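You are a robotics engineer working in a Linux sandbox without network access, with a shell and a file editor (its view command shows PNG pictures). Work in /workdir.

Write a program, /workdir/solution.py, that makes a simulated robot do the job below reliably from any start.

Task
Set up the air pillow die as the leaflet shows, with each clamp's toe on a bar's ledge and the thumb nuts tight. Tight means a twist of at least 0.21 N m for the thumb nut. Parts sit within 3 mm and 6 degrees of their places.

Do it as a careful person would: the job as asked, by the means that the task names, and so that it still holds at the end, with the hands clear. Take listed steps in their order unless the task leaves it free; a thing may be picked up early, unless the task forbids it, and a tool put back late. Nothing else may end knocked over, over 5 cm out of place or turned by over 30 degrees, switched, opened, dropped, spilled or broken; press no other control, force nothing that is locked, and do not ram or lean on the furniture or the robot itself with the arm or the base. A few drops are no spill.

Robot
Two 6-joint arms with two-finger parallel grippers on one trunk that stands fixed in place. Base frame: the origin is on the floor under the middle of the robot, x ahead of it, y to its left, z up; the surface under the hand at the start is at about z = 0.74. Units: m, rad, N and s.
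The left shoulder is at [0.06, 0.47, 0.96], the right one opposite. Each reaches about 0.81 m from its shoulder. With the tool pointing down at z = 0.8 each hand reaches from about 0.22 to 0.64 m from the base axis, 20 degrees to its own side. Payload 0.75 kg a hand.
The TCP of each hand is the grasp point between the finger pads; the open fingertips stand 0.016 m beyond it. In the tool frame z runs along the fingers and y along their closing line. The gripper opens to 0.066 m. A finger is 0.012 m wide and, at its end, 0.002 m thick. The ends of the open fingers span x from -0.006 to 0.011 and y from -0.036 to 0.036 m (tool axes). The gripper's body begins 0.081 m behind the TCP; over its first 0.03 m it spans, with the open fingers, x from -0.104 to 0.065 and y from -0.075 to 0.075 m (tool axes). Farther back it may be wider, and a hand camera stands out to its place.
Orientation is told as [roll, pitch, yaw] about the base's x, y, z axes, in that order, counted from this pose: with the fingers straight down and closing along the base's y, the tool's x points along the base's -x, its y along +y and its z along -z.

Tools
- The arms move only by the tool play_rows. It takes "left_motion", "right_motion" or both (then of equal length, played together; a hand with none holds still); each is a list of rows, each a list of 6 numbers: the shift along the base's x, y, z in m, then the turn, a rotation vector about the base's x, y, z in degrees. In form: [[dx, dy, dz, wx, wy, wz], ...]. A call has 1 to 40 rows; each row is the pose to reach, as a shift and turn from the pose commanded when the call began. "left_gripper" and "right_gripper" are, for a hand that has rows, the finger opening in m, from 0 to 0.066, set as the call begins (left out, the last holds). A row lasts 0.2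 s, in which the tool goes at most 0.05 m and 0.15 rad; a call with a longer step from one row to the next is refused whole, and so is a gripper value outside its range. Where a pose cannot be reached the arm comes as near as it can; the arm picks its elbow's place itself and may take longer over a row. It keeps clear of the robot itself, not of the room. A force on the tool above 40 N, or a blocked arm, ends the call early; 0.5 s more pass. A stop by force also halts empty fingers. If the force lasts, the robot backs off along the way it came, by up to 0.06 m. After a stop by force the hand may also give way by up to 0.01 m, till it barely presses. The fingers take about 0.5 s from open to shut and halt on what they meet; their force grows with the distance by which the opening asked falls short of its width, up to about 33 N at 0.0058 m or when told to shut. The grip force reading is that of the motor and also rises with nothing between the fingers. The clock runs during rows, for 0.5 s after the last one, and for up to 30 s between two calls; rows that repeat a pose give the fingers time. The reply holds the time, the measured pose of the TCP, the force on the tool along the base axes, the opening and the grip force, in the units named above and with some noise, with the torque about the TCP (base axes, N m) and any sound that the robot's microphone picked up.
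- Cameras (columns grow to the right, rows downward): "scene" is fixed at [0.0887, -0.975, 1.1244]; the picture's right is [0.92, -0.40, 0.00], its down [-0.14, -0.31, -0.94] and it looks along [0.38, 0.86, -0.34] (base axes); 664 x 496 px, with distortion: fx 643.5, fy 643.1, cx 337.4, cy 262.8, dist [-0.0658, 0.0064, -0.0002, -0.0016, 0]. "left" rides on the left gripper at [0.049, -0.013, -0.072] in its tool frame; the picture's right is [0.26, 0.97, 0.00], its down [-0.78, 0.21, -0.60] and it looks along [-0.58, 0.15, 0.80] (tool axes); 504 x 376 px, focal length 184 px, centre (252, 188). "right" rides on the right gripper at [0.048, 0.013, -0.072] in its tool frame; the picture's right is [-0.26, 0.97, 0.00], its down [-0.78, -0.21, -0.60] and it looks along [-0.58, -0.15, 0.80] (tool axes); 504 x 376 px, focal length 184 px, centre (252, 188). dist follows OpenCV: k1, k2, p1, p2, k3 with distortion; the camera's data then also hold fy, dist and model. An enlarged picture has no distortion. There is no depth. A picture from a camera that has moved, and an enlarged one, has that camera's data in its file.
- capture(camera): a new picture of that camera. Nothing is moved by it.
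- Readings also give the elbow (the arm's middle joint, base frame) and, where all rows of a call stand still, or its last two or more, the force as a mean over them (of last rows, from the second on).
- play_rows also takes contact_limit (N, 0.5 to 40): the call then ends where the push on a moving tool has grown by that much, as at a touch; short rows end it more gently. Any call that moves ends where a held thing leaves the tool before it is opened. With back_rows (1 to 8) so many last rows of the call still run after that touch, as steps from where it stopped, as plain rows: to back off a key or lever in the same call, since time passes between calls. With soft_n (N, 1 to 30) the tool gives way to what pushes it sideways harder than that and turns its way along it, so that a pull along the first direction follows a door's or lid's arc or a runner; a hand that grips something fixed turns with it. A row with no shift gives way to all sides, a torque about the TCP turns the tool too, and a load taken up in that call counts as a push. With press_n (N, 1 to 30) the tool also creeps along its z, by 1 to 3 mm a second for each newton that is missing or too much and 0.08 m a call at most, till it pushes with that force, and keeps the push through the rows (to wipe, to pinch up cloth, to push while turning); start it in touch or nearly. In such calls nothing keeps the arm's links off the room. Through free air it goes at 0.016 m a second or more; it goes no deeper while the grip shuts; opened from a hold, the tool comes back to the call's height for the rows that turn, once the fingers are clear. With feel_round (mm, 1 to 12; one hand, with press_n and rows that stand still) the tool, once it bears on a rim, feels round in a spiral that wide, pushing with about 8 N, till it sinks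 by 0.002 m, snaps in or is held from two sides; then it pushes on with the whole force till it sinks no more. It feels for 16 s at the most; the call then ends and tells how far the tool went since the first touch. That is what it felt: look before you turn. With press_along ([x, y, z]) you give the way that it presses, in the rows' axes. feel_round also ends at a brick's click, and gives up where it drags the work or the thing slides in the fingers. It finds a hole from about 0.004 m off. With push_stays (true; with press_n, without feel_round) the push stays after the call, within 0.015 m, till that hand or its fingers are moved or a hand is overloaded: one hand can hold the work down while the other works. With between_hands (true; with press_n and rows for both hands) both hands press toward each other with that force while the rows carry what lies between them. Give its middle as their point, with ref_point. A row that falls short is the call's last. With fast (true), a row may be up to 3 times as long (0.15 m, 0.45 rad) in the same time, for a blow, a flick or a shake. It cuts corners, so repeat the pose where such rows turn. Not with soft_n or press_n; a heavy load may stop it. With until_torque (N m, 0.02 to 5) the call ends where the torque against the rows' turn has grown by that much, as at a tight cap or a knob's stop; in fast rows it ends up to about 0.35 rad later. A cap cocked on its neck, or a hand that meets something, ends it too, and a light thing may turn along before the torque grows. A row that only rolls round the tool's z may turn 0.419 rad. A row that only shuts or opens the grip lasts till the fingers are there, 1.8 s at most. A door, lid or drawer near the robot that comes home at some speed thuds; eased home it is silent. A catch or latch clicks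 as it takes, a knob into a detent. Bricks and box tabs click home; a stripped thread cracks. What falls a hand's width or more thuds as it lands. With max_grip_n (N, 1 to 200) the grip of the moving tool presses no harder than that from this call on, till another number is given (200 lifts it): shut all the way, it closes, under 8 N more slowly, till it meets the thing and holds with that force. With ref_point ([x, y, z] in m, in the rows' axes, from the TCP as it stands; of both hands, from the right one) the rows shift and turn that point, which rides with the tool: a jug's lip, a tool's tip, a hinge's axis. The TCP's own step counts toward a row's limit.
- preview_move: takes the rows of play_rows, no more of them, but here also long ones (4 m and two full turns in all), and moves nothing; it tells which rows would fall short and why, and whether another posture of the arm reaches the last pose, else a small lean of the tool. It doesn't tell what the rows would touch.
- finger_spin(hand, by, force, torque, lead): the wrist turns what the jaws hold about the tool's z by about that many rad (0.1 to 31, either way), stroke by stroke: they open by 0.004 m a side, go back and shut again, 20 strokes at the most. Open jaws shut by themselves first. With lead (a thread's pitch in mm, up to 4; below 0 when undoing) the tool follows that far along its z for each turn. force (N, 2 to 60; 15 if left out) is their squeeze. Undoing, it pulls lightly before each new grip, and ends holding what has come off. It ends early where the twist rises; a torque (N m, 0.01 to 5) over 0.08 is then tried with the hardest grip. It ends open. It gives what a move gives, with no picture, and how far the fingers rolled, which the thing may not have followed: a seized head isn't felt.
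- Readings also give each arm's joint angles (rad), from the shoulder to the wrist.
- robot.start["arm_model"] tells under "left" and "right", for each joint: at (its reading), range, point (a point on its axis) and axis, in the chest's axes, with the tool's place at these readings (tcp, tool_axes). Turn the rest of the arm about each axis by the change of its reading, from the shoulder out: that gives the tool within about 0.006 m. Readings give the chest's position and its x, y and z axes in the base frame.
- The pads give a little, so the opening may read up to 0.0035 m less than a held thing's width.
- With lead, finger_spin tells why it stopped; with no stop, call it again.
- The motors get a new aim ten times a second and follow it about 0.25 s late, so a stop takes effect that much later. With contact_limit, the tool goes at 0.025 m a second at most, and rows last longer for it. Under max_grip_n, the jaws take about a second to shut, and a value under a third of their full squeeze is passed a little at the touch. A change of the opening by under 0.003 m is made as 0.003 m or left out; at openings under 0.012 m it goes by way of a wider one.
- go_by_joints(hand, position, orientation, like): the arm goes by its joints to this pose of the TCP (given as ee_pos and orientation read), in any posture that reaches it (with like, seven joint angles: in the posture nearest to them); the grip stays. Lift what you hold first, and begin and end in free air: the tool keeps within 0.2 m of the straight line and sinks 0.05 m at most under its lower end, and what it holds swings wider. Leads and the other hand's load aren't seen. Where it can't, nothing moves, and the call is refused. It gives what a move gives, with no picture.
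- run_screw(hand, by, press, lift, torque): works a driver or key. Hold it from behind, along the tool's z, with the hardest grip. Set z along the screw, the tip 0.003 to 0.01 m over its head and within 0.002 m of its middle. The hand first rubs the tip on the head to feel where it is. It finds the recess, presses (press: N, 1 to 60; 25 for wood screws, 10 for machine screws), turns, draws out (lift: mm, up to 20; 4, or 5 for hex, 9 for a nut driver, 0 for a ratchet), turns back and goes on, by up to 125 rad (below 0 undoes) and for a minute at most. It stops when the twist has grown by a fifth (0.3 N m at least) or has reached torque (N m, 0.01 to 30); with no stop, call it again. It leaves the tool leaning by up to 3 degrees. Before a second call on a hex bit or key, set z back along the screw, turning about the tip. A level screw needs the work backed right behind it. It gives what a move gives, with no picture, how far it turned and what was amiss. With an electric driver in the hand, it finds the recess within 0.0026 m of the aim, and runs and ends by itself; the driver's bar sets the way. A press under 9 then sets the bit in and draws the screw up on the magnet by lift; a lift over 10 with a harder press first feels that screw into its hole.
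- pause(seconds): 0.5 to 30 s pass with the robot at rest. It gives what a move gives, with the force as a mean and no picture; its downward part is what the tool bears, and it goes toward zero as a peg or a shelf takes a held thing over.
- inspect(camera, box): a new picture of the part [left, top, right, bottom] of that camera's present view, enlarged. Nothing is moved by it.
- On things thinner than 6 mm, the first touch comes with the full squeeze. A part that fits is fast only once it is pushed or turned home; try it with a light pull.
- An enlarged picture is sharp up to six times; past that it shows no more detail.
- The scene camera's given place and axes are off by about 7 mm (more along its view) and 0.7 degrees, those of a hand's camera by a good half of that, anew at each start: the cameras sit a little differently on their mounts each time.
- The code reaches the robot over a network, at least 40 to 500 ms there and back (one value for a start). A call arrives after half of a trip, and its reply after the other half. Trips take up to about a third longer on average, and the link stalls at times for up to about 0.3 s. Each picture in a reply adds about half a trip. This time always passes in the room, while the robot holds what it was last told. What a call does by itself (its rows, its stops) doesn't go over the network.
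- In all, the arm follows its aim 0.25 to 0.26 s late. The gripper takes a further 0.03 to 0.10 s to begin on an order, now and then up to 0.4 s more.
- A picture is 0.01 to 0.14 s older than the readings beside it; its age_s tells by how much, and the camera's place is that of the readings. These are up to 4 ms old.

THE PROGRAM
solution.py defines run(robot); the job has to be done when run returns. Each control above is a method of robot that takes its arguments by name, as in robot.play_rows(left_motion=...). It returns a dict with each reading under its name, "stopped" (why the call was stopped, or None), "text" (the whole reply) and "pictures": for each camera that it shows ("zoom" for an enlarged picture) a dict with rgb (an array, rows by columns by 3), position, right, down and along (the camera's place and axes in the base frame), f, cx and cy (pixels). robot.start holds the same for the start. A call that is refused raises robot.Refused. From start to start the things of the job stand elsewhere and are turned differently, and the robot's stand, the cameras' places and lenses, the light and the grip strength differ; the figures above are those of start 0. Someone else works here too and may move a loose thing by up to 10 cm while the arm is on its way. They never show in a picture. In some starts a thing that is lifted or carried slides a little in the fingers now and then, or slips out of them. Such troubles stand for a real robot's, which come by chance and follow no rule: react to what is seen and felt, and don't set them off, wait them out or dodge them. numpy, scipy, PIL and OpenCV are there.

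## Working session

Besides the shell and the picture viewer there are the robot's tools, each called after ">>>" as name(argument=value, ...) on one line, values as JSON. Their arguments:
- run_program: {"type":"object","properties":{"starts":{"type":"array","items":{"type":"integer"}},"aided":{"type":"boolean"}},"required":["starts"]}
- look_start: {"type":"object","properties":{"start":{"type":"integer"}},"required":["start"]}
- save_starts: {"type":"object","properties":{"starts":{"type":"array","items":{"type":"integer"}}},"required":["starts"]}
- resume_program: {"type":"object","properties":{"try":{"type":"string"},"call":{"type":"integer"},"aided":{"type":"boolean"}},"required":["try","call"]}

Start 0 reads:
time_s: 0.0
left_ee_pos: [0.2806, 0.0664, 1.0556]
left_orientation: [0.016, 0.009, -0.003]
left_force: [-0.3, -0.4, 0.0]
left_wrist_torque: [-0.01, -0.03, 0.04]
left_opening: 0.066
left_finger_force: 0.1
left_joint angles: [1.07, 0.377, 0.0, 1.065, 0.0, 1.717, 1.065]
left_elbow: [0.1399, 0.324, 1.2171]
right_ee_pos: [0.3794, -0.172, 0.9963]
right_orientation: [-0.012, 0.012, 0.004]
right_force: [0.0, -0.6, 0.0]
right_wrist_torque: [0.0, -0.04, 0.01]
right_opening: 0.066
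right_finger_force: 0.0
right_joint angles: [0.75, 0.288, 0.0, 1.398, 0.0, 1.473, 0.747]
right_elbow: [0.1639, -0.373, 1.2309]
chest position: [-0.0, -0.0, 0.9599]
chest axes: [[1.0, -0.0002, 0.0], [0.0002, 1.0, 0.0], [0.0, 0.0, 1.0]]
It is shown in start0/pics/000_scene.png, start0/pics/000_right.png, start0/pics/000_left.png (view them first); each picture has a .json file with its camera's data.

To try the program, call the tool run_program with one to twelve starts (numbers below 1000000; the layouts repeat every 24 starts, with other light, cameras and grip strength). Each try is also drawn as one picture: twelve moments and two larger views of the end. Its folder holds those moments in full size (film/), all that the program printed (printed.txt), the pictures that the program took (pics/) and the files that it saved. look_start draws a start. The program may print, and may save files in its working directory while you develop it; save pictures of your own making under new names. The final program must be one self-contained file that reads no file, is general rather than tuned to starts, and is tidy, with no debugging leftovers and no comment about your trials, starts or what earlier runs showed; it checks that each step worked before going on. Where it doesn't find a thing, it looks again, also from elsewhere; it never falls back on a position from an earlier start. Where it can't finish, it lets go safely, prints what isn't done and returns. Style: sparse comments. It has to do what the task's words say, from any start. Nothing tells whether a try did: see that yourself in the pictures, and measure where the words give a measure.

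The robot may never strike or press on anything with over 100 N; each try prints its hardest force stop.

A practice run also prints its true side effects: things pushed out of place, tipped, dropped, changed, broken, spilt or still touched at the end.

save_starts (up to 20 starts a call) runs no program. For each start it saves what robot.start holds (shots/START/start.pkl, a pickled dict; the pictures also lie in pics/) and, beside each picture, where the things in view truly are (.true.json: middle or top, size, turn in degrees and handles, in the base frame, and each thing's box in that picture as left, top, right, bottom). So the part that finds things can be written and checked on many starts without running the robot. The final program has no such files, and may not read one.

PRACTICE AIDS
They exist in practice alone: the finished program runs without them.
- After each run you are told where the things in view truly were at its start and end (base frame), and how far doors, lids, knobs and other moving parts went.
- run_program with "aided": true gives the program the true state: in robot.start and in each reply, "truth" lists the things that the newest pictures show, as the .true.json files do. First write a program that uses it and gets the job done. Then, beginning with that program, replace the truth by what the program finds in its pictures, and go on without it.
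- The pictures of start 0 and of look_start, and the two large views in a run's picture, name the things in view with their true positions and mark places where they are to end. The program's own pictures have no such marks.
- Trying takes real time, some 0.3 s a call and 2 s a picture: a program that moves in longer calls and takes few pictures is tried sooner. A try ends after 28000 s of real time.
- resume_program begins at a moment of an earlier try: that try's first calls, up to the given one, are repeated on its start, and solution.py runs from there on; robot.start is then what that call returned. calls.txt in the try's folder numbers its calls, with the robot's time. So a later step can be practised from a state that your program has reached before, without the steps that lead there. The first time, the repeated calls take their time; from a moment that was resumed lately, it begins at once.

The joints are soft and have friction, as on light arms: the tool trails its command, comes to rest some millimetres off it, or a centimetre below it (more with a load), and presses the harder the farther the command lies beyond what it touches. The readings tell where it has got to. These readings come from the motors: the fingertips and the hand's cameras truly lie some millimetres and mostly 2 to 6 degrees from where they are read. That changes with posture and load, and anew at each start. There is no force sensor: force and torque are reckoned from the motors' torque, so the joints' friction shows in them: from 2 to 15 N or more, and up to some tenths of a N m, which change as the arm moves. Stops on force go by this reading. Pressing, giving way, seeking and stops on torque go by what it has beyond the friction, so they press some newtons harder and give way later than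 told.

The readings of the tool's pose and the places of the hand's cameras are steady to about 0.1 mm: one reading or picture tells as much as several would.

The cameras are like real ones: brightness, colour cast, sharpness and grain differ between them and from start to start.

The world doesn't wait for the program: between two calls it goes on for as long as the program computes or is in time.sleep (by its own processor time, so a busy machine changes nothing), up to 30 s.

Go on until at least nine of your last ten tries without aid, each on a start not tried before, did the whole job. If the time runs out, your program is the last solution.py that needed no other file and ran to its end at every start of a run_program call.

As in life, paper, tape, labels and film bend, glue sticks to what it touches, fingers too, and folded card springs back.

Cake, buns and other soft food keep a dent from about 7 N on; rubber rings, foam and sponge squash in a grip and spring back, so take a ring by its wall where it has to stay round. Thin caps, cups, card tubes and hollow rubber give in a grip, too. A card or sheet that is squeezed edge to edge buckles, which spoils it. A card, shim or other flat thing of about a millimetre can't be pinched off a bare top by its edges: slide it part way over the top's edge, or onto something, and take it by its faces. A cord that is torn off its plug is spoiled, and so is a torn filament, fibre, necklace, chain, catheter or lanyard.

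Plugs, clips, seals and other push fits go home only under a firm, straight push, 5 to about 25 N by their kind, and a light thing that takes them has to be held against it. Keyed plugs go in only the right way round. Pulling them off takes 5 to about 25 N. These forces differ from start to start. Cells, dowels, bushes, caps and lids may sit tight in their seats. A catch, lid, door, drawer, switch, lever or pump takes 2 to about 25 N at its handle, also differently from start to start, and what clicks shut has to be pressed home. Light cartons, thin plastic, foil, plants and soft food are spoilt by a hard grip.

```bash
cd /workdir; ls -laR . | head -50; cat start0/pics/*.json; nproc; free -g; python3 -V
```

```text
.:
total 16
drwxr-xr-x  4 agent agent 4096 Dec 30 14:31 .
drwxr-xr-x 22 root  root  4096 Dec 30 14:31 ..
drwxr-xr-x  2 agent agent 4096 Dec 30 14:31 pics
drwxr-xr-x  3 agent agent 4096 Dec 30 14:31 start0

./pics:
total 8
drwxr-xr-x 2 agent agent 4096 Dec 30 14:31 .
drwxr-xr-x 4 agent agent 4096 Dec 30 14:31 ..

./start0:
total 12
drwxr-xr-x 3 agent agent 4096 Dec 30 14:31 .
drwxr-xr-x 4 agent agent 4096 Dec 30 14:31 ..
drwxr-xr-x 2 agent agent 4096 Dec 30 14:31 pics

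./start0/pics:
total 1060
drwxr-xr-x 2 agent agent   4096 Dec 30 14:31 .
drwxr-xr-x 3 agent agent   4096 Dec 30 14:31 ..
-rw-r--r-- 1 agent agent    197 Jan  1  1970 000_left.json
-rw-r--r-- 1 agent agent 325420 Jan  1  1970 000_left.png
-rw-r--r-- 1 agent agent    198 Jan  1  1970 000_right.json
-rw-r--r-- 1 agent agent 291945 Jan  1  1970 000_right.png
-rw-r--r-- 1 agent agent    278 Jan  1  1970 000_scene.json
-rw-r--r-- 1 agent agent 441913 Jan  1  1970 000_scene.png
{"position": [0.2327, 0.053, 1.1276], "right": [-0.2515, 0.9678, 0.0163], "down": [0.7818, 0.1932, 0.5928], "along": [0.5706, 0.1618, -0.8051], "f": 183.8, "cx": 252.0, "cy": 188.0, "age_s": 0.038}{"position": [0.3313, -0.159, 1.0691], "right": [0.2527, 0.9674, -0.0156], "down": [0.784, -0.1953, 0.5891], "along": [0.567, -0.1611, -0.8078], "f": 183.8, "cx": 252.0, "cy": 188.0, "age_s": 0.042}{"position": [0.0887, -0.975, 1.1244], "right": [0.9156, -0.4021, 0.0], "down": [-0.1355, -0.3084, -0.9416], "along": [0.3786, 0.8621, -0.3369], "f": 643.5, "cx": 337.4, "cy": 262.8, "fy": 643.1, "dist": [-0.0658, 0.0064, -0.0002, -0.0016, 0], "model": "radial", "age_s": 0.047}2
               total        used        free      shared  buff/cache   available
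Mem:               3           0           3           0           0           3
Swap:              0           0           0
Python 3.13.15
```

View /workdir/start0/pics/000_scene.png

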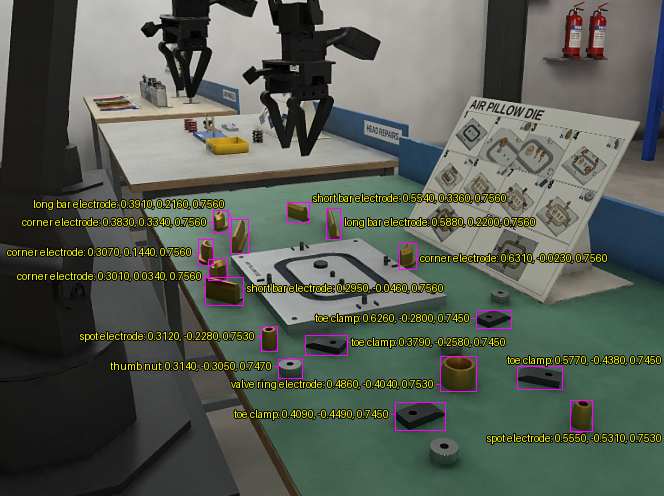

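View /workdir/start0/pics/000_right.png

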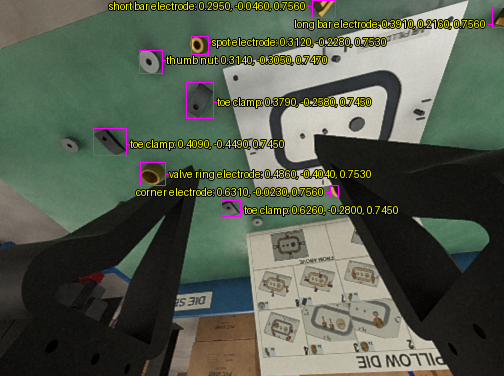

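View /workdir/start0/pics/000_left.png

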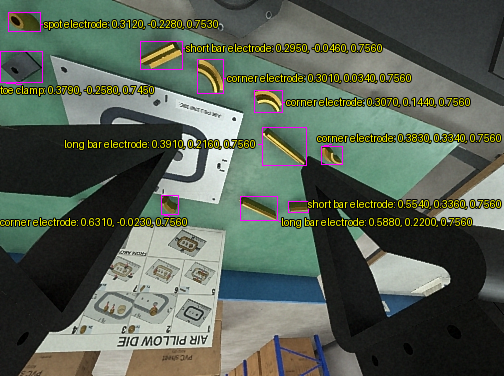

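>>> save_starts(starts=[0,1,2,3,4,5,6,7,8,9,10,11,12,13,14,15,16,17,18,19])

```text
shots/0: start.pkl, pics/000_scene.true.json, pics/000_right.true.json, pics/000_left.true.json
shots/1: start.pkl, pics/000_scene.true.json, pics/000_right.true.json, pics/000_left.true.json
shots/2: start.pkl, pics/000_scene.true.json, pics/000_right.true.json, pics/000_left.true.json
shots/3: start.pkl, pics/000_scene.true.json, pics/000_right.true.json, pics/000_left.true.json
shots/4: start.pkl, pics/000_scene.true.json, pics/000_right.true.json, pics/000_left.true.json
shots/5: start.pkl, pics/000_scene.true.json, pics/000_right.true.json, pics/000_left.true.json
shots/6: start.pkl, pics/000_scene.true.json, pics/000_right.true.json, pics/000_left.true.json
shots/7: start.pkl, pics/000_scene.true.json, pics/000_right.true.json, pics/000_left.true.json
shots/8: start.pkl, pics/000_scene.true.json, pics/000_right.true.json, pics/000_left.true.json
shots/9: start.pkl, pics/000_scene.true.json, pics/000_right.true.json, pics/000_left.true.json
shots/10: start.pkl, pics/000_scene.true.json, pics/000_right.true.json, pics/000_left.true.json
shots/11: start.pkl, pics/000_scene.true.json, pics/000_right.true.json, pics/000_left.true.json
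shots/12: start.pkl, pics/000_scene.true.json, pics/000_right.true.json, pics/000_left.true.json
shots/13: start.pkl, pics/000_scene.true.json, pics/000_right.true.json, pics/000_left.true.json
shots/14: start.pkl, pics/000_scene.true.json, pics/000_right.true.json, pics/000_left.true.json
shots/15: start.pkl, pics/000_scene.true.json, pics/000_right.true.json, pics/000_left.true.json
shots/16: start.pkl, pics/000_scene.true.json, pics/000_right.true.json, pics/000_left.true.json
shots/17: start.pkl, pics/000_scene.true.json, pics/000_right.true.json, pics/000_left.true.json
shots/18: start.pkl, pics/000_scene.true.json, pics/000_right.true.json, pics/000_left.true.json
shots/19: start.pkl, pics/000_scene.true.json, pics/000_right.true.json, pics/000_left.true.json
```

```bash
cd /workdir; ls; ls shots/0 shots/0/pics; cat shots/0/pics/*scene*.true.json; python3 -c "
import pickle
d=pickle.load(open('shots/0/start.pkl','rb'))
for k,v in d.items():
    if k!='pictures': print(k,':',v)
for k,v in d['pictures'].items():
    print(k,{a:(b if a!='rgb' else b.shape) for a,b in v.items()})
"; pip list 2>/dev/null
```

```text
pics
shots
start0
shots/0:
pics
start.pkl

shots/0/pics:
000_left.json
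000_left.png
000_left.true.json
000_right.json
000_right.png
000_right.true.json
000_scene.json
000_scene.png
000_scene.true.json
{"time_s": 0.0, "things": [{"name": "corner electrode", "centre": [0.307, 0.144, 0.756], "size": [0.042, 0.042, 0.032], "yaw": 130.0, "tilt": 0, "foot_top_z": [0.74, 0.772], "box": [198, 239, 213, 265]}, {"name": "corner electrode", "centre": [0.301, 0.034, 0.756], "size": [0.042, 0.042, 0.032], "yaw": 100.0, "tilt": 0, "foot_top_z": [0.74, 0.772], "box": [208, 259, 227, 280]}, {"name": "corner electrode", "centre": [0.631, -0.023, 0.756], "size": [0.042, 0.042, 0.032], "yaw": -91.0, "tilt": 0, "foot_top_z": [0.74, 0.772], "box": [399, 243, 416, 269]}, {"name": "corner electrode", "centre": [0.383, 0.334, 0.756], "size": [0.042, 0.042, 0.032], "yaw": -70.0, "tilt": 0, "foot_top_z": [0.74, 0.772], "box": [213, 210, 228, 232]}, {"name": "long bar electrode", "centre": [0.391, 0.216, 0.756], "size": [0.118, 0.018, 0.032], "yaw": -111.0, "tilt": 0, "foot_top_z": [0.74, 0.772], "box": [231, 219, 248, 253]}, {"name": "toe clamp", "centre": [0.626, -0.28, 0.745], "size": [0.024, 0.048, 0.01], "yaw": 104.0, "tilt": 0, "foot_top_z": [0.74, 0.75], "box": [476, 310, 511, 328]}, {"name": "short bar electrode", "centre": [0.554, 0.336, 0.756], "size": [0.058, 0.018, 0.032], "yaw": -72.0, "tilt": 0, "foot_top_z": [0.74, 0.772], "box": [287, 202, 309, 222]}, {"name": "toe clamp", "centre": [0.577, -0.438, 0.745], "size": [0.024, 0.048, 0.01], "yaw": -138.0, "tilt": 0, "foot_top_z": [0.74, 0.75], "box": [517, 366, 562, 389]}, {"name": "long bar electrode", "centre": [0.588, 0.22, 0.756], "size": [0.118, 0.018, 0.032], "yaw": -108.0, "tilt": 0, "foot_top_z": [0.74, 0.772], "box": [326, 208, 340, 239]}, {"name": "toe clamp", "centre": [0.409, -0.449, 0.745], "size":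 [0.024, 0.048, 0.01], "yaw": 99.0, "tilt": 0, "foot_top_z": [0.74, 0.75], "box": [395, 402, 445, 430]}, {"name": "short bar electrode", "centre": [0.295, -0.046, 0.756], "size": [0.058, 0.018, 0.032], "yaw": -53.0, "tilt": 0, "foot_top_z": [0.74, 0.772], "box": [205, 277, 243, 305]}, {"name": "toe clamp", "centre": [0.379, -0.258, 0.745], "size": [0.024, 0.048, 0.01], "yaw": -139.0, "tilt": 0, "foot_top_z": [0.74, 0.75], "box": [305, 335, 347, 355]}, {"name": "valve ring electrode", "centre": [0.486, -0.404, 0.753], "size": [0.04, 0.04, 0.026], "yaw": 170.0, "tilt": 0, "foot_top_z": [0.74, 0.766], "box": [440, 356, 476, 391]}, {"name": "spot electrode", "centre": [0.312, -0.228, 0.753], "size": [0.02, 0.02, 0.026], "yaw": 162.0, "tilt": 0, "foot_top_z": [0.74, 0.766], "box": [261, 326, 277, 351]}, {"name": "spot electrode", "centre": [0.555, -0.531, 0.753], "size": [0.02, 0.02, 0.026], "yaw": -26.0, "tilt": 0, "foot_top_z": [0.74, 0.766], "box": [570, 400, 592, 431]}, {"name": "thumb nut", "centre": [0.314, -0.305, 0.747], "size": [0.028, 0.028, 0.014], "yaw": 72.0, "tilt": 0, "foot_top_z": [0.74, 0.754], "box": [278, 359, 302, 378]}]}stopped : None
text : time_s: 0.0
left_ee_pos: [0.2806, 0.0664, 1.0556]
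left_orientation: [0.016, 0.009, -0.003]
left_force: [-0.3, -0.4, 0.0]
left_wrist_torque: [-0.01, -0.03, 0.04]
left_opening: 0.066
left_finger_force: 0.1
left_joint angles: [1.07, 0.377, 0.0, 1.065, 0.0, 1.717, 1.065]
left_elbow: [0.1399, 0.324, 1.2171]
right_ee_pos: [0.3794, -0.172, 0.9963]
right_orientation: [-0.012, 0.012, 0.004]
right_force: [0.0, -0.6, 0.0]
right_wrist_torque: [0.0, -0.04, 0.01]
right_opening: 0.066
right_finger_force: 0.0
right_joint angles: [0.75, 0.288, 0.0, 1.398, 0.0, 1.473, 0.747]
right_elbow: [0.1639, -0.373, 1.2309]
chest position: [-0.0, -0.0, 0.9599]
chest axes: [[1.0, -0.0002, 0.0], [0.0002, 1.0, 0.0], [0.0, 0.0, 1.0]]
time_s : 0.0
left_ee_pos : [0.2806, 0.0664, 1.0556]
left_orientation : [0.016, 0.009, -0.003]
left_force : [-0.3, -0.4, 0.0]
left_wrist_torque : [-0.01, -0.03, 0.04]
left_opening : 0.066
left_finger_force : 0.1
left_joint angles : [1.07, 0.377, 0.0, 1.065, 0.0, 1.717, 1.065]
left_elbow : [0.1399, 0.324, 1.2171]
right_ee_pos : [0.3794, -0.172, 0.9963]
right_orientation : [-0.012, 0.012, 0.004]
right_force : [0.0, -0.6, 0.0]
right_wrist_torque : [0.0, -0.04, 0.01]
right_opening : 0.066
right_finger_force : 0.0
right_joint angles : [0.75, 0.288, 0.0, 1.398, 0.0, 1.473, 0.747]
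right_elbow : [0.1639, -0.373, 1.2309]
chest position : [-0.0, -0.0, 0.9599]
chest axes : [[1.0, -0.0002, 0.0], [0.0002, 1.0, 0.0], [0.0, 0.0, 1.0]]
arm_model : {'left': {'at': [1.07024, 0.37717, 0.0, 1.06483, 0.00035, 1.71688, 1.06535], 'range': [[-3.05433, 3.05433], [-1.81514, 1.22173], [0.0, 0.0], [0.03491, 3.10669], [-3.05433, 3.05433], [-1.8326, 2.19911], [-3.05433, 3.05433]], 'point': [[0.06, 0.47, -0.048], [0.06, 0.47, 0.0], [0.06, 0.47, 0.0], [0.1396, 0.3245, 0.257], [0.2348, 0.1505, 0.2827], [0.2824, 0.0635, 0.2955], [0.2815, 0.065, 0.1908]], 'axis': [[0.0, 0.0, -1.0], [0.8773, 0.4799, 0.0], [0.0, 0.0, 0.0], [0.8773, 0.4799, 0.0], [-0.4759, 0.87, -0.1284], [0.8773, 0.4799, -0.0004], [0.0087, -0.015, 0.9999]], 'slides': [False, False, False, False, False, False, False], 'tcp': [0.2807, 0.0665, 0.0958], 'tool_axes': [[-1.0, 0.0041, 0.0079], [0.0042, 0.9999, 0.0149], [-0.0079, 0.015, -0.9999]]}, 'right': {'at': [0.75067, 0.28815, 0.0, 1.39818, 0.00035, 1.47306, 0.7463], 'range': [[-3.05433, 3.05433], [-1.81514, 1.22173], [0.0, 0.0], [0.03491, 3.10669], [-3.05433, 3.05433], [-1.8326, 2.19911], [-3.05433, 3.05433]], 'point': [[0.06, -0.47, -0.0481], [0.06, -0.47, 0.0], [0.06, -0.47, 0.0], [0.1641, -0.3729, 0.2707], [0.3094, -0.2374, 0.2476], [0.382, -0.1696, 0.2361], [0.3806, -0.1709, 0.1314]], 'axis': [[0.0, 0.0, 1.0], [-0.6821, 0.7313, 0.0], [0.0, 0.0, 0.0], [-0.6821, 0.7313, 0.0], [0.7264, 0.6775, -0.1154], [-0.6821, 0.7313, 0.0003], [-0.0133, -0.012, -0.9998]], 'slides': [False, False, False, False, False, False, False], 'tcp': [0.3794, -0.172, 0.0364], 'tool_axes': [[-0.9999, -0.0034, 0.0125], [-0.0036, 0.9999, -0.012], [-0.0125, -0.012, -0.9999]]}}
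scene {'position': array([ 0.0887, -0.975 ,  1.1244]), 'right': array([ 0.9156, -0.4021,  0.    ]), 'down': array([-0.1355, -0.3084, -0.9416]), 'along': array([ 0.3786,  0.8621, -0.3369]), 'f': 643.5, 'cx': 337.4, 'cy': 262.8, 'fy': 643.1, 'dist': array([-0.0658,  0.0064, -0.0002, -0.0016,  0.    ]), 'model': 'radial', 'age_s': 0.047, 'rgb': (496, 664, 3)}
right {'position': array([ 0.3313, -0.159 ,  1.0691]), 'right': array([ 0.2527,  0.9674, -0.0156]), 'down': array([ 0.784 , -0.1953,  0.5891]), 'along': array([ 0.567 , -0.1611, -0.8078]), 'f': 183.8, 'cx': 252.0, 'cy': 188.0, 'age_s': 0.042, 'rgb': (376, 504, 3)}
left {'position': array([0.2327, 0.053 , 1.1276]), 'right': array([-0.2515,  0.9678,  0.0163]), 'down': array([0.7818, 0.1932, 0.5928]), 'along': array([ 0.5706,  0.1618, -0.8051]), 'f': 183.8, 'cx': 252.0, 'cy': 188.0, 'age_s': 0.038, 'rgb': (376, 504, 3)}
```

```bash
cd /workdir; cat > solution.py <<'E'
import pickle
def run(robot):
    out={}
    for nm,box in dict(leaf=[420,85,650,310],a=[440,100,560,190],b=[520,110,645,210],c=[425,150,545,240],d=[500,170,620,280],e=[460,220,570,300],plate=[220,230,430,345],p1=[225,235,335,320],p2=[320,235,430,335],q=[190,195,300,310],r=[250,315,360,390],s=[385,345,495,470],t=[490,280,600,440]).items():
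        r=robot.inspect(camera='scene',box=box)
        out[nm]=r['pictures']
        print(nm,r['text'],{k:{a:(b if a!='rgb' else b.shape) for a,b in v.items()} for k,v in r['pictures'].items()})
    print(r.keys())
    print(robot.start.get('truth'))
    print([a for a in dir(robot)])
E
python3 -c "
import numpy, scipy, cv2, PIL; print(numpy.__version__, scipy.__version__, cv2.__version__, PIL.__version__)
import importlib
for m in ['matplotlib','skimage','sklearn','torch','numba','mujoco']:
    try: importlib.import_module(m); print(m,'ok')
    except Exception as e: print(m,'no')
"; which gcc g++ cc
```

```text
2.3.5 1.16.1 4.12.0 12.3.0
matplotlib no
skimage no
sklearn no
torch no
numba no
mujoco okwhich: no gcc in (/usr/local/sbin:/usr/local/bin:/usr/sbin:/usr/bin:/sbin:/bin)
which: no g++ in (/usr/local/sbin:/usr/local/bin:/usr/sbin:/usr/bin:/sbin:/bin)
which: no cc in (/usr/local/sbin:/usr/local/bin:/usr/sbin:/usr/bin:/sbin:/bin)
```

>>> run_program(starts=[0], aided=true)

```text
start 0: the program ran to its end; ended at 5 s after 13 calls; force stops 0; side effects: none; picture: runs/002_start0/film.png
truly, at the start (base frame, m): corner electrode middle [0.307, 0.144, 0.756], turned 130.0 degrees; corner electrode middle [0.301, 0.034, 0.756], turned 100.0 degrees; corner electrode middle [0.631, -0.023, 0.756], turned -91.0 degrees; corner electrode middle [0.383, 0.334, 0.756], turned -70.0 degrees; long bar electrode middle [0.391, 0.216, 0.756], turned -111.0 degrees; toe clamp middle [0.626, -0.28, 0.745], turned 104.0 degrees; short bar electrode middle [0.554, 0.336, 0.756], turned -72.0 degrees; toe clamp middle [0.577, -0.438, 0.745], turned -138.0 degrees; long bar electrode middle [0.588, 0.22, 0.756], turned -108.0 degrees; toe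 clamp middle [0.409, -0.449, 0.745], turned 99.0 degrees; short bar electrode middle [0.295, -0.046, 0.756], turned -53.0 degrees; toe clamp middle [0.379, -0.258, 0.745], turned -139.0 degrees; valve ring electrode middle [0.486, -0.404, 0.753], turned 170.0 degrees; spot electrode middle [0.312, -0.228, 0.753], turned 162.0 degrees; spot electrode middle [0.555, -0.531, 0.753], turned -26.0 degrees; thumb nut middle [0.314, -0.305, 0.747], turned 72.0 degrees
truly, at the end (base frame, m): corner electrode middle [0.307, 0.144, 0.756], turned 130.0 degrees; corner electrode middle [0.301, 0.034, 0.756], turned 100.0 degrees; corner electrode middle [0.631, -0.023, 0.756], turned -91.0 degrees; corner electrode middle [0.383, 0.334, 0.756], turned -70.0 degrees; long bar electrode middle [0.391, 0.216, 0.756], turned -111.0 degrees; toe clamp middle [0.626, -0.28, 0.745], turned 104.0 degrees; short bar electrode middle [0.554, 0.336, 0.756], turned -72.0 degrees; toe clamp middle [0.577, -0.438, 0.745], turned -138.0 degrees; long bar electrode middle [0.588, 0.22, 0.756], turned -108.0 degrees; toe clamp middle [0.409, -0.449, 0.745], turned 99.0 degrees; short bar electrode middle [0.295, -0.046, 0.756], turned -53.0 degrees; toe clamp middle [0.379, -0.258, 0.745], turned -139.0 degrees; valve ring electrode middle [0.486, -0.404, 0.753], turned 170.0 degrees; spot electrode middle [0.312, -0.228, 0.753], turned 162.0 degrees; spot electrode middle [0.555, -0.531, 0.753], turned -26.0 degrees; thumb nut middle [0.314, -0.305, 0.747], turned 72.0 degrees
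{'name': 'corner electrode', 'centre': [0.631, -0.023, 0.756], 'size': [0.042, 0.042, 0.032], 'yaw': -91.0, 'tilt': 0, 'foot_top_z': [0.74, 0.772]}, {'name': 'corner electrode', 'centre': [0.383, 0.334, 0.756], 'size': [0.042, 0.042, 0.032], 'yaw': -70.0, 'tilt': 0, 'foot_top_z': [0.74, 0.772]}, {'name': 'long bar electrode', 'centre': [0.391, 0.216, 0.756], 'size': [0.118, 0.018, 0.032], 'yaw': -111.0, 'tilt': 0, 'foot_top_z': [0.74, 0.772]}, {'name': 'toe clamp', 'centre': [0.626, -0.28, 0.745], 'size': [0.024, 0.048, 0.01], 'yaw': 104.0, 'tilt': 0, 'foot_top_z': [0.74, 0.75]}, {'name': 'short bar electrode', 'centre': [0.554, 0.336, 0.756], 'size': [0.058, 0.018, 0.032], 'yaw': -72.0, 'tilt': 0, 'foot_top_z': [0.74, 0.772]}, {'name': 'toe clamp', 'centre': [0.577, -0.438, 0.745], 'size': [0.024, 0.048, 0.01], 'yaw': -138.0, 'tilt': 0, 'foot_top_z': [0.74, 0.75]}, {'name': 'long bar electrode', 'centre': [0.588, 0.22, 0.756], 'size': [0.118, 0.018, 0.032], 'yaw': -108.0, 'tilt': 0, 'foot_top_z': [0.74, 0.772]}, {'name': 'toe clamp', 'centre': [0.409, -0.449, 0.745], 'size': [0.024, 0.048, 0.01], 'yaw': 99.0, 'tilt': 0, 'foot_top_z': [0.74, 0.75]}, {'name': 'short bar electrode', 'centre': [0.295, -0.046, 0.756], 'size': [0.058, 0.018, 0.032], 'yaw': -53.0, 'tilt': 0, 'foot_top_z': [0.74, 0.772]}, {'name': 'toe clamp', 'centre': [0.379, -0.258, 0.745], 'size': [0.024, 0.048, 0.01], 'yaw': -139.0, 'tilt': 0, 'foot_top_z': [0.74, 0.75]}, {'name': 'valve ring electrode', 'centre': [0.486, -0.404, 0.753], 'size': [0.04, 0.04, 0.026], 'yaw': 170.0, 'tilt': 0, 'foot_top_z': [0.74, 0.766]}, {'name': 'spot electrode', 'centre': [0.312, -0.228, 0.753], 'size': [0.02, 0.02, 0.026], 'yaw': 162.0, 'tilt': 0, 'foot_top_z': [0.74, 0.766]}, {'name': 'spot electrode', 'centre': [0.555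, -0.531, 0.753], 'size': [0.02, 0.02, 0.026], 'yaw': -26.0, 'tilt': 0, 'foot_top_z': [0.74, 0.766]}, {'name': 'thumb nut', 'centre': [0.314, -0.305, 0.747], 'size': [0.028, 0.028, 0.014], 'yaw': 72.0, 'tilt': 0, 'foot_top_z': [0.74, 0.754]}]
['Refused', '__class__', '__delattr__', '__dict__', '__dir__', '__doc__', '__eq__', '__firstlineno__', '__format__', '__ge__', '__getattr__', '__getattribute__', '__getstate__', '__gt__', '__hash__', '__init__', '__init_subclass__', '__le__', '__lt__', '__module__', '__ne__', '__new__', '__reduce__', '__reduce_ex__', '__repr__', '__setattr__', '__sizeof__', '__static_attributes__', '__str__', '__subclasshook__', '__weakref__', '_answer', '_n', 'start']
```

>>> save_starts(starts=[20,21,22,23,24,25,26,27,28,29,30,31,32,33,34,35,36,37,38,39])

```text
shots/20: start.pkl, pics/000_scene.true.json, pics/000_right.true.json, pics/000_left.true.json
shots/21: start.pkl, pics/000_scene.true.json, pics/000_right.true.json, pics/000_left.true.json
shots/22: start.pkl, pics/000_scene.true.json, pics/000_right.true.json, pics/000_left.true.json
shots/23: start.pkl, pics/000_scene.true.json, pics/000_right.true.json, pics/000_left.true.json
shots/24: start.pkl, pics/000_scene.true.json, pics/000_right.true.json, pics/000_left.true.json
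shots/25: start.pkl, pics/000_scene.true.json, pics/000_right.true.json, pics/000_left.true.json
shots/26: start.pkl, pics/000_scene.true.json, pics/000_right.true.json, pics/000_left.true.json
shots/27: start.pkl, pics/000_scene.true.json, pics/000_right.true.json, pics/000_left.true.json
shots/28: start.pkl, pics/000_scene.true.json, pics/000_right.true.json, pics/000_left.true.json
shots/29: start.pkl, pics/000_scene.true.json, pics/000_right.true.json, pics/000_left.true.json
shots/30: start.pkl, pics/000_scene.true.json, pics/000_right.true.json, pics/000_left.true.json
shots/31: start.pkl, pics/000_scene.true.json, pics/000_right.true.json, pics/000_left.true.json
shots/32: start.pkl, pics/000_scene.true.json, pics/000_right.true.json, pics/000_left.true.json
shots/33: start.pkl, pics/000_scene.true.json, pics/000_right.true.json, pics/000_left.true.json
shots/34: start.pkl, pics/000_scene.true.json, pics/000_right.true.json, pics/000_left.true.json
shots/35: start.pkl, pics/000_scene.true.json, pics/000_right.true.json, pics/000_left.true.json
shots/36: start.pkl, pics/000_scene.true.json, pics/000_right.true.json, pics/000_left.true.json
shots/37: start.pkl, pics/000_scene.true.json, pics/000_right.true.json, pics/000_left.true.json
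shots/38: start.pkl, pics/000_scene.true.json, pics/000_right.true.json, pics/000_left.true.json
shots/39: start.pkl, pics/000_scene.true.json, pics/000_right.true.json, pics/000_left.true.json
```

```bash
cd /workdir; ls -R runs | head -60; head -c 2500 runs/002_start0/printed.txt; cat runs/002_start0/calls.txt
```

```text
runs:
002_start0

runs/002_start0:
calls.txt
film
film.png
pics
printed.txt
solution.py

runs/002_start0/film:
00_0s.png
01_0s.png
02_0s.png
03_0s.png
04_0s.png
05_0s.png
06_5s.png
07_5s.png
08_5s.png
09_5s.png
10_5s.png
11_5s.png

runs/002_start0/pics:
000_left.json
000_left.png
000_right.json
000_right.png
000_scene.json
000_scene.png
001_zoom.json
001_zoom.png
002_zoom.json
002_zoom.png
003_zoom.json
003_zoom.png
004_zoom.json
004_zoom.png
005_zoom.json
005_zoom.png
006_zoom.json
006_zoom.png
007_zoom.json
007_zoom.png
008_zoom.json
008_zoom.png
009_zoom.json
009_zoom.png
010_zoom.json
010_zoom.png
011_zoom.json
011_zoom.png
012_zoom.json
012_zoom.png
013_zoom.json
013_zoom.png
leaf 2.17 times; it has an f, cx and cy of its own {'zoom': {'position': array([ 0.0887, -0.975 ,  1.1244]), 'right': array([ 0.9156, -0.4021,  0.    ]), 'down': array([-0.1355, -0.3084, -0.9416]), 'along': array([ 0.3786,  0.8621, -0.3369]), 'f': 1393.4, 'cx': -104.2, 'cy': 393.8, 'age_s': 0.03, 'rgb': (498, 664, 3)}}
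a 5.41 times; it has an f, cx and cy of its own {'zoom': {'position': array([ 0.0887, -0.975 ,  1.1244]), 'right': array([ 0.9156, -0.4021,  0.    ]), 'down': array([-0.1355, -0.3084, -0.9416]), 'along': array([ 0.3786,  0.8621, -0.3369]), 'f': 3479.1, 'cx': -556.8, 'cy': 892.5, 'age_s': 0.044, 'rgb': (498, 664, 3)}}
b 4.84 times; it has an f, cx and cy of its own {'zoom': {'position': array([ 0.0887, -0.975 ,  1.1244]), 'right': array([ 0.9156, -0.4021,  0.    ]), 'down': array([-0.1355, -0.3084, -0.9416]), 'along': array([ 0.3786,  0.8621, -0.3369]), 'f': 3114.7, 'cx': -874.0, 'cy': 755.1, 'age_s': 0.041, 'rgb': (498, 664, 3)}}
c 5.44 times; it has an f, cx and cy of its own {'zoom': {'position': array([ 0.0887, -0.975 ,  1.1244]), 'right': array([ 0.9156, -0.4021,  0.    ]), 'down': array([-0.1355, -0.3084, -0.9416]), 'along': array([ 0.3786,  0.8621, -0.3369]), 'f': 3501.5, 'cx': -477.7, 'cy': 621.1, 'age_s': 0.044, 'rgb': (498, 664, 3)}}
d 4.45 times; it has an f, cx and cy of its own {'zoom': {'position': array([ 0.0887, -0.975 ,  1.1244]), 'right': array([ 0.9156, -0.4021,  0.    ]), 'down': array([-0.1355, -0.3084, -0.9416]), 'along': array([ 0.3786,  0.8621, -0.3369]), 'f': 2866.3, 'cx': -671.9, 'cy': 420.0, 'age_s': 0.035, 'rgb': (498, 664, 3)}}
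e 5.92 times; it has an f, cx and cy of its own {'zoom': {'position': array([ 0.0887, -0.975 ,  1.1244]), 'right': array([ 0.9156, -0.4021,  0.    ]), 'down': array([-0.1355, -0.3084, -0.9416]), 'along': array([ 0.3786,  0.8621, -0.3369]), 'f': 3809.9, 'cx': -728.3, 'cy': 265.7, 'age_s': 0.015, 'rgb': (498, 664, 3)}}
plate 3.15 times; it has an f, cx and cy of its own {'zoom': {'position': array([ 0.0887, -0.975 ,  1.1244]), 'right': array([ 0.9156, -0.4021,  0.    ]), 'down': array([-0.1355, -0.3084, -0.9416]), 'along': array([ 0.3786,  0.8621, -0.3369]), 'f': 2029.0, 'cx': 370.9, 'cy': 170.6, 'age_s': 0.038, 'rgb': (498, 664, 3)}}
p1 5.84 times; it has an f, cx and cy of its own {'zoom': {'position': array([ 0.0887, -0.975 ,  1.1244]), 'right': array([ 0.9156, -0.4021,  0.    ]), 'down': array([-0.1355, -0.3084, -0.9416]), 'along': array([ 0.3786,  0.8621, -0.3369]), 'f': 3760.1, 'cx': 661 0.2 s inspect
2 0.6 s inspect
3 1.1 s inspect
4 1.4 s inspect
5 1.8 s inspect
6 2.2 s inspect
7 2.6 s inspect
8 3.0 s inspect
9 3.4 s inspect
10 3.8 s inspect
11 4.2 s inspect
12 4.6 s inspect
13 5.0 s inspect
```

View /workdir/runs/002_start0/pics/001_zoom.png

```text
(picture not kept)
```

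View /workdir/runs/002_start0/pics/002_zoom.png

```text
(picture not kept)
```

View /workdir/runs/002_start0/pics/005_zoom.png

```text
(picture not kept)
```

View /workdir/runs/002_start0/pics/007_zoom.png

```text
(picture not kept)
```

View /workdir/runs/002_start0/pics/004_zoom.png

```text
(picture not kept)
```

View /workdir/runs/002_start0/pics/006_zoom.png

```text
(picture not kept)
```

View /workdir/runs/002_start0/pics/008_zoom.png

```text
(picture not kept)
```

View /workdir/runs/002_start0/pics/010_zoom.png

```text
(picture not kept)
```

View /workdir/runs/002_start0/pics/011_zoom.png

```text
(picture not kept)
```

View /workdir/runs/002_start0/pics/012_zoom.png

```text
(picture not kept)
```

View /workdir/runs/002_start0/film.png

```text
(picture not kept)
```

```bash
cd /workdir; mkdir -p tmp; cat > tmp/mont.py <<'E'
import pickle,cv2,numpy as np,json
for g in range(2):
    ims=[]
    for s in range(g*12,g*12+12):
        d=pickle.load(open(f'shots/{s}/start.pkl','rb'))
        im=d['pictures']['scene']['rgb'][:,:,::-1].copy()
        im=cv2.resize(im,None,fx=.75,fy=.75,interpolation=cv2.INTER_AREA)
        cv2.putText(im,str(s),(5,25),0,1,(0,255,255),2)
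        ims.append(im)
    cv2.imwrite(f'tmp/m{g}.png',np.vstack([np.hstack(ims[i*3:i*3+3]) for i in range(4)]))
import collections
for s in range(40):
    d=pickle.load(open(f'shots/{s}/start.pkl','rb'))
    al={}
    for c in ['scene','left','right']:
        for t in json.load(open(f'shots/{s}/pics/000_{c}.true.json'))['things']:
            al[(t['name'],tuple(t['centre']))]=t
    p=d['pictures']['scene']
    print(s,len(al),p['position'],p['along'],p['f'],d['pictures']['left']['f'],d['left_ee_pos'],d['right_ee_pos'],d['chest position'],min(t['foot_top_z'][0] for t in al.values()), set((t['name'],tuple(t['size'])) for t in al.values() if t['name'] not in ('corner electrode','toe clamp','spot electrode','thumb nut','valve ring electrode','long bar electrode','short bar electrode')))
E
python3 tmp/mont.py
```

```text
0 16 [ 0.0887 -0.975   1.1244] [ 0.3786  0.8621 -0.3369] 643.5 183.8 [0.2806, 0.0664, 1.0556] [0.3794, -0.172, 0.9963] [-0.0, -0.0, 0.9599] 0.74 set()
1 16 [ 0.0836 -1.1935  1.3073] [ 0.2297  0.902  -0.3656] 651.6 183.8 [0.4328, 0.3302, 0.9805] [0.3472, -0.0589, 0.985] [-0.0, -0.0001, 0.96] 0.74 set()
2 16 [0.2268 1.3548 1.1545] [ 0.1683 -0.962  -0.2151] 651.6 183.8 [0.3638, 0.2054, 1.0531] [0.3232, -0.1412, 0.9969] [0.0, -0.0, 0.9601] 0.74 set()
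3 16 [0.3256 0.8885 1.1965] [ 0.1033 -0.9129 -0.3948] 594.7 183.8 [0.3265, 0.1348, 1.036] [0.3858, -0.2494, 0.9964] [0.0, 0.0001, 0.96] 0.74 set()
4 16 [0.0686 0.7252 1.2028] [ 0.3087 -0.859  -0.4085] 575.7 183.8 [0.332, 0.1187, 1.0151] [0.3775, -0.2696, 1.0202] [0.0001, -0.0001, 0.9599] 0.74 set()
5 16 [0.1536 1.2759 1.4165] [ 0.2334 -0.8587 -0.4562] 651.6 183.8 [0.4449, 0.326, 1.0269] [0.3368, -0.1039, 1.0247] [-0.0001, 0.0001, 0.96] 0.74 set()
6 16 [0.0938 0.9459 1.13  ] [ 0.4833 -0.8114 -0.3289] 598.3 183.8 [0.3355, 0.2488, 1.0605] [0.3425, -0.0813, 1.0089] [-0.0002, -0.0001, 0.9599] 0.74 set()
7 16 [-0.0711 -1.27    1.433 ] [ 0.3762  0.8202 -0.431 ] 651.6 183.8 [0.4277, 0.2906, 0.9857] [0.3423, -0.0842, 1.0016] [-0.0001, 0.0, 0.9599] 0.74 set()
8 16 [0.3131 0.9684 1.2049] [ 0.0697 -0.9078 -0.4136] 577.5 183.8 [0.3018, 0.1839, 1.0805] [0.2806, -0.0654, 1.0468] [-0.0, -0.0001, 0.96] 0.74 set()
9 16 [ 0.0019 -1.1411  1.1199] [ 0.4346  0.8756 -0.2108] 651.6 183.8 [0.2989, 0.1881, 1.0839] [0.2809, -0.0673, 1.0792] [-0.0, -0.0002, 0.9602] 0.74 set()
10 16 [ 0.3328 -0.9281  1.298 ] [ 0.2005  0.8271 -0.5251] 514.9 183.8 [0.2597, 0.1272, 1.08] [0.2838, -0.0524, 1.0846] [-0.0001, 0.0002, 0.9601] 0.74 set()
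11 16 [0.1007 0.9659 1.1476] [ 0.384  -0.8498 -0.3612] 651.6 183.8 [0.381, 0.2832, 1.0182] [0.348, -0.053, 0.958] [0.0002, -0.0001, 0.96] 0.74 set()
12 16 [ 0.2771 -1.2873  1.4035] [ 0.1493  0.8826 -0.4457] 651.6 183.8 [0.3238, 0.1414, 1.0516] [0.3699, -0.1921, 1.0129] [0.0001, -0.0001, 0.9602] 0.74 set()
13 16 [0.1384 0.9203 1.1745] [ 0.3668 -0.8598 -0.3551] 621.5 183.8 [0.358, 0.2142, 0.9814] [0.3408, -0.0896, 0.9849] [0.0, 0.0002, 0.9601] 0.74 set()
14 16 [ 0.2687 -1.1421  1.0684] [ 0.1966  0.9517 -0.2356] 635.3 183.8 [0.3265, 0.1354, 0.9934] [0.3745, -0.184, 1.0134] [0.0001, 0.0001, 0.9599] 0.74 set()
15 16 [0.2083 0.9259 1.0789] [ 0.2568 -0.9289 -0.2669] 608.3 183.8 [0.3192, 0.1519, 1.0164] [0.3437, -0.0768, 1.0096] [0.0001, 0.0001, 0.9599] 0.74 set()
16 16 [0.2195 1.2941 1.1807] [ 0.2184 -0.9372 -0.2718] 651.6 183.8 [0.3934, 0.27, 1.0108] [0.3379, -0.0992, 0.9988] [0.0, -0.0, 0.96] 0.74 set()
17 16 [ 0.2097 -0.9784  1.1559] [ 0.3183  0.8798 -0.353 ] 556.6 183.8 [0.4009, 0.2068, 1.0071] [0.3955, -0.1984, 1.0031] [0.0001, -0.0, 0.9599] 0.74 set()
18 16 [ 0.0399 -0.9092  1.3079] [ 0.3342  0.7736 -0.5384] 550.0 183.8 [0.3767, 0.1787, 0.9836] [0.3733, -0.1854, 0.9928] [0.0001, 0.0001, 0.9601] 0.74 set()
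19 16 [ 0.204  -0.8842  1.234 ] [ 0.1766  0.8874 -0.4258] 586.0 183.8 [0.3298, 0.1256, 1.0089] [0.26, -0.1257, 1.0848] [-0.0001, 0.0002, 0.96] 0.74 set()
20 16 [ 0.1255 -0.8403  1.316 ] [ 0.4379  0.7441 -0.5045] 607.4 183.8 [0.3464, 0.2322, 1.0307] [0.3943, -0.1318, 0.9594] [0.0001, -0.0004, 0.9599] 0.74 set()
21 16 [ 0.0517 -0.9986  1.2388] [ 0.412   0.8157 -0.4062] 639.4 183.8 [0.4299, 0.2529, 0.9821] [0.2709, -0.0989, 1.0646] [0.0, 0.0, 0.9602] 0.74 set()
22 16 [0.1282 0.8763 1.1555] [ 0.3934 -0.8488 -0.3533] 620.4 183.8 [0.3667, 0.1986, 1.0002] [0.3299, -0.1246, 1.0406] [0.0, -0.0, 0.9598] 0.74 set()
23 16 [-0.0217 -0.9424  1.2494] [ 0.3669  0.8094 -0.4586] 571.0 183.8 [0.3301, 0.1251, 0.9985] [0.3149, -0.1584, 1.0473] [-0.0001, -0.0001, 0.9601] 0.74 set()
24 16 [0.2098 0.8259 1.138 ] [ 0.1818 -0.925  -0.3337] 600.3 183.8 [0.334, 0.1135, 1.0467] [0.323, -0.1423, 1.049] [0.0, 0.0, 0.96] 0.74 set()
25 16 [ 0.2596 -0.8589  1.2756] [ 0.1695  0.8565 -0.4876] 552.6 183.8 [0.3459, 0.2337, 0.9954] [0.3475, -0.0552, 0.9586] [0.0001, -0.0, 0.96] 0.74 set()
26 16 [0.4399 0.9878 1.255 ] [ 0.0077 -0.9003 -0.4353] 616.9 183.8 [0.2617, 0.1237, 1.069] [0.3267, -0.133, 1.0116] [0.0001, 0.0, 0.9602] 0.74 set()
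27 16 [0.0914 0.8526 1.1002] [ 0.4241 -0.8537 -0.3022] 651.6 183.8 [0.3365, 0.1056, 0.9967] [0.315, -0.1598, 1.0678] [-0.0001, 0.0001, 0.96] 0.74 set()
28 16 [ 0.0214 -1.0761  1.1396] [ 0.3993  0.8698 -0.2898] 537.8 183.8 [0.3329, 0.1171, 1.052] [0.3213, -0.1467, 1.0466] [0.0002, -0.0, 0.9599] 0.74 set()
29 16 [ 0.0055 -0.8066  1.1976] [ 0.4918  0.7851 -0.3766] 532.3 183.8 [0.4294, 0.3497, 0.9831] [0.2747, -0.0881, 1.0576] [-0.0, -0.0001, 0.9601] 0.74 set()
30 16 [ 0.2151 -0.816   1.1868] [ 0.2867  0.8708 -0.3994] 569.6 183.8 [0.362, 0.3395, 1.0183] [0.3509, -0.0279, 0.9583] [-0.0001, 0.0002, 0.9598] 0.74 set()
31 16 [-3.0000e-04  8.6360e-01  1.2598e+00] [ 0.3862 -0.8116 -0.4383] 651.6 183.8 [0.3045, 0.1794, 1.0735] [0.2781, -0.078, 1.0861] [-0.0002, 0.0001, 0.96] 0.74 set()
32 16 [0.2493 0.9279 1.3019] [ 0.1363 -0.8423 -0.5214] 553.5 183.8 [0.3801, 0.2312, 1.03] [0.3306, -0.1212, 1.0208] [0.0, -0.0001, 0.9601] 0.74 set()
33 16 [0.1541 0.9299 1.118 ] [ 0.4943 -0.8169 -0.2972] 642.0 183.8 [0.387, 0.2994, 1.018] [0.2822, -0.0617, 1.0861] [0.0, -0.0002, 0.9599] 0.74 set()
34 16 [0.0911 0.8397 1.1417] [ 0.4518 -0.821  -0.349 ] 582.6 183.8 [0.3026, 0.1828, 1.0761] [0.3435, -0.0771, 1.0024] [0.0001, -0.0002, 0.9599] 0.74 set()
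35 16 [0.3006 1.0123 1.0957] [ 0.1072 -0.9484 -0.2985] 620.7 183.8 [0.3798, 0.2699, 1.0277] [0.3513, -0.0296, 1.0027] [0.0001, 0.0001, 0.96] 0.74 set()
36 16 [ 0.006  -1.2287  1.3658] [ 0.3524  0.8421 -0.4083] 651.6 183.8 [0.3333, 0.1159, 1.0477] [0.3157, -0.1583, 1.0788] [0.0001, -0.0002, 0.9601] 0.74 set()
37 16 [-0.0587 -1.3728  1.1528] [ 0.4119  0.8906 -0.1931] 651.6 183.8 [0.3633, 0.2054, 0.9822] [0.364, -0.6691, 1.0613] [-0.0001, -0.0001, 0.9601] 0.74 set()
38 16 [0.0757 0.8231 1.1235] [ 0.3913 -0.8592 -0.3297] 651.6 183.8 [0.325, 0.1388, 0.9907] [0.2606, -0.1251, 1.0794] [-0.0001, -0.0001, 0.96] 0.74 set()
39 16 [0.3242 0.8916 1.2811] [ 0.1071 -0.8518 -0.5128] 535.3 183.8 [0.3231, 0.1428, 1.0484] [0.3444, -0.0725, 1.0014] [-0.0001, 0.0001, 0.9601] 0.74 set()
```

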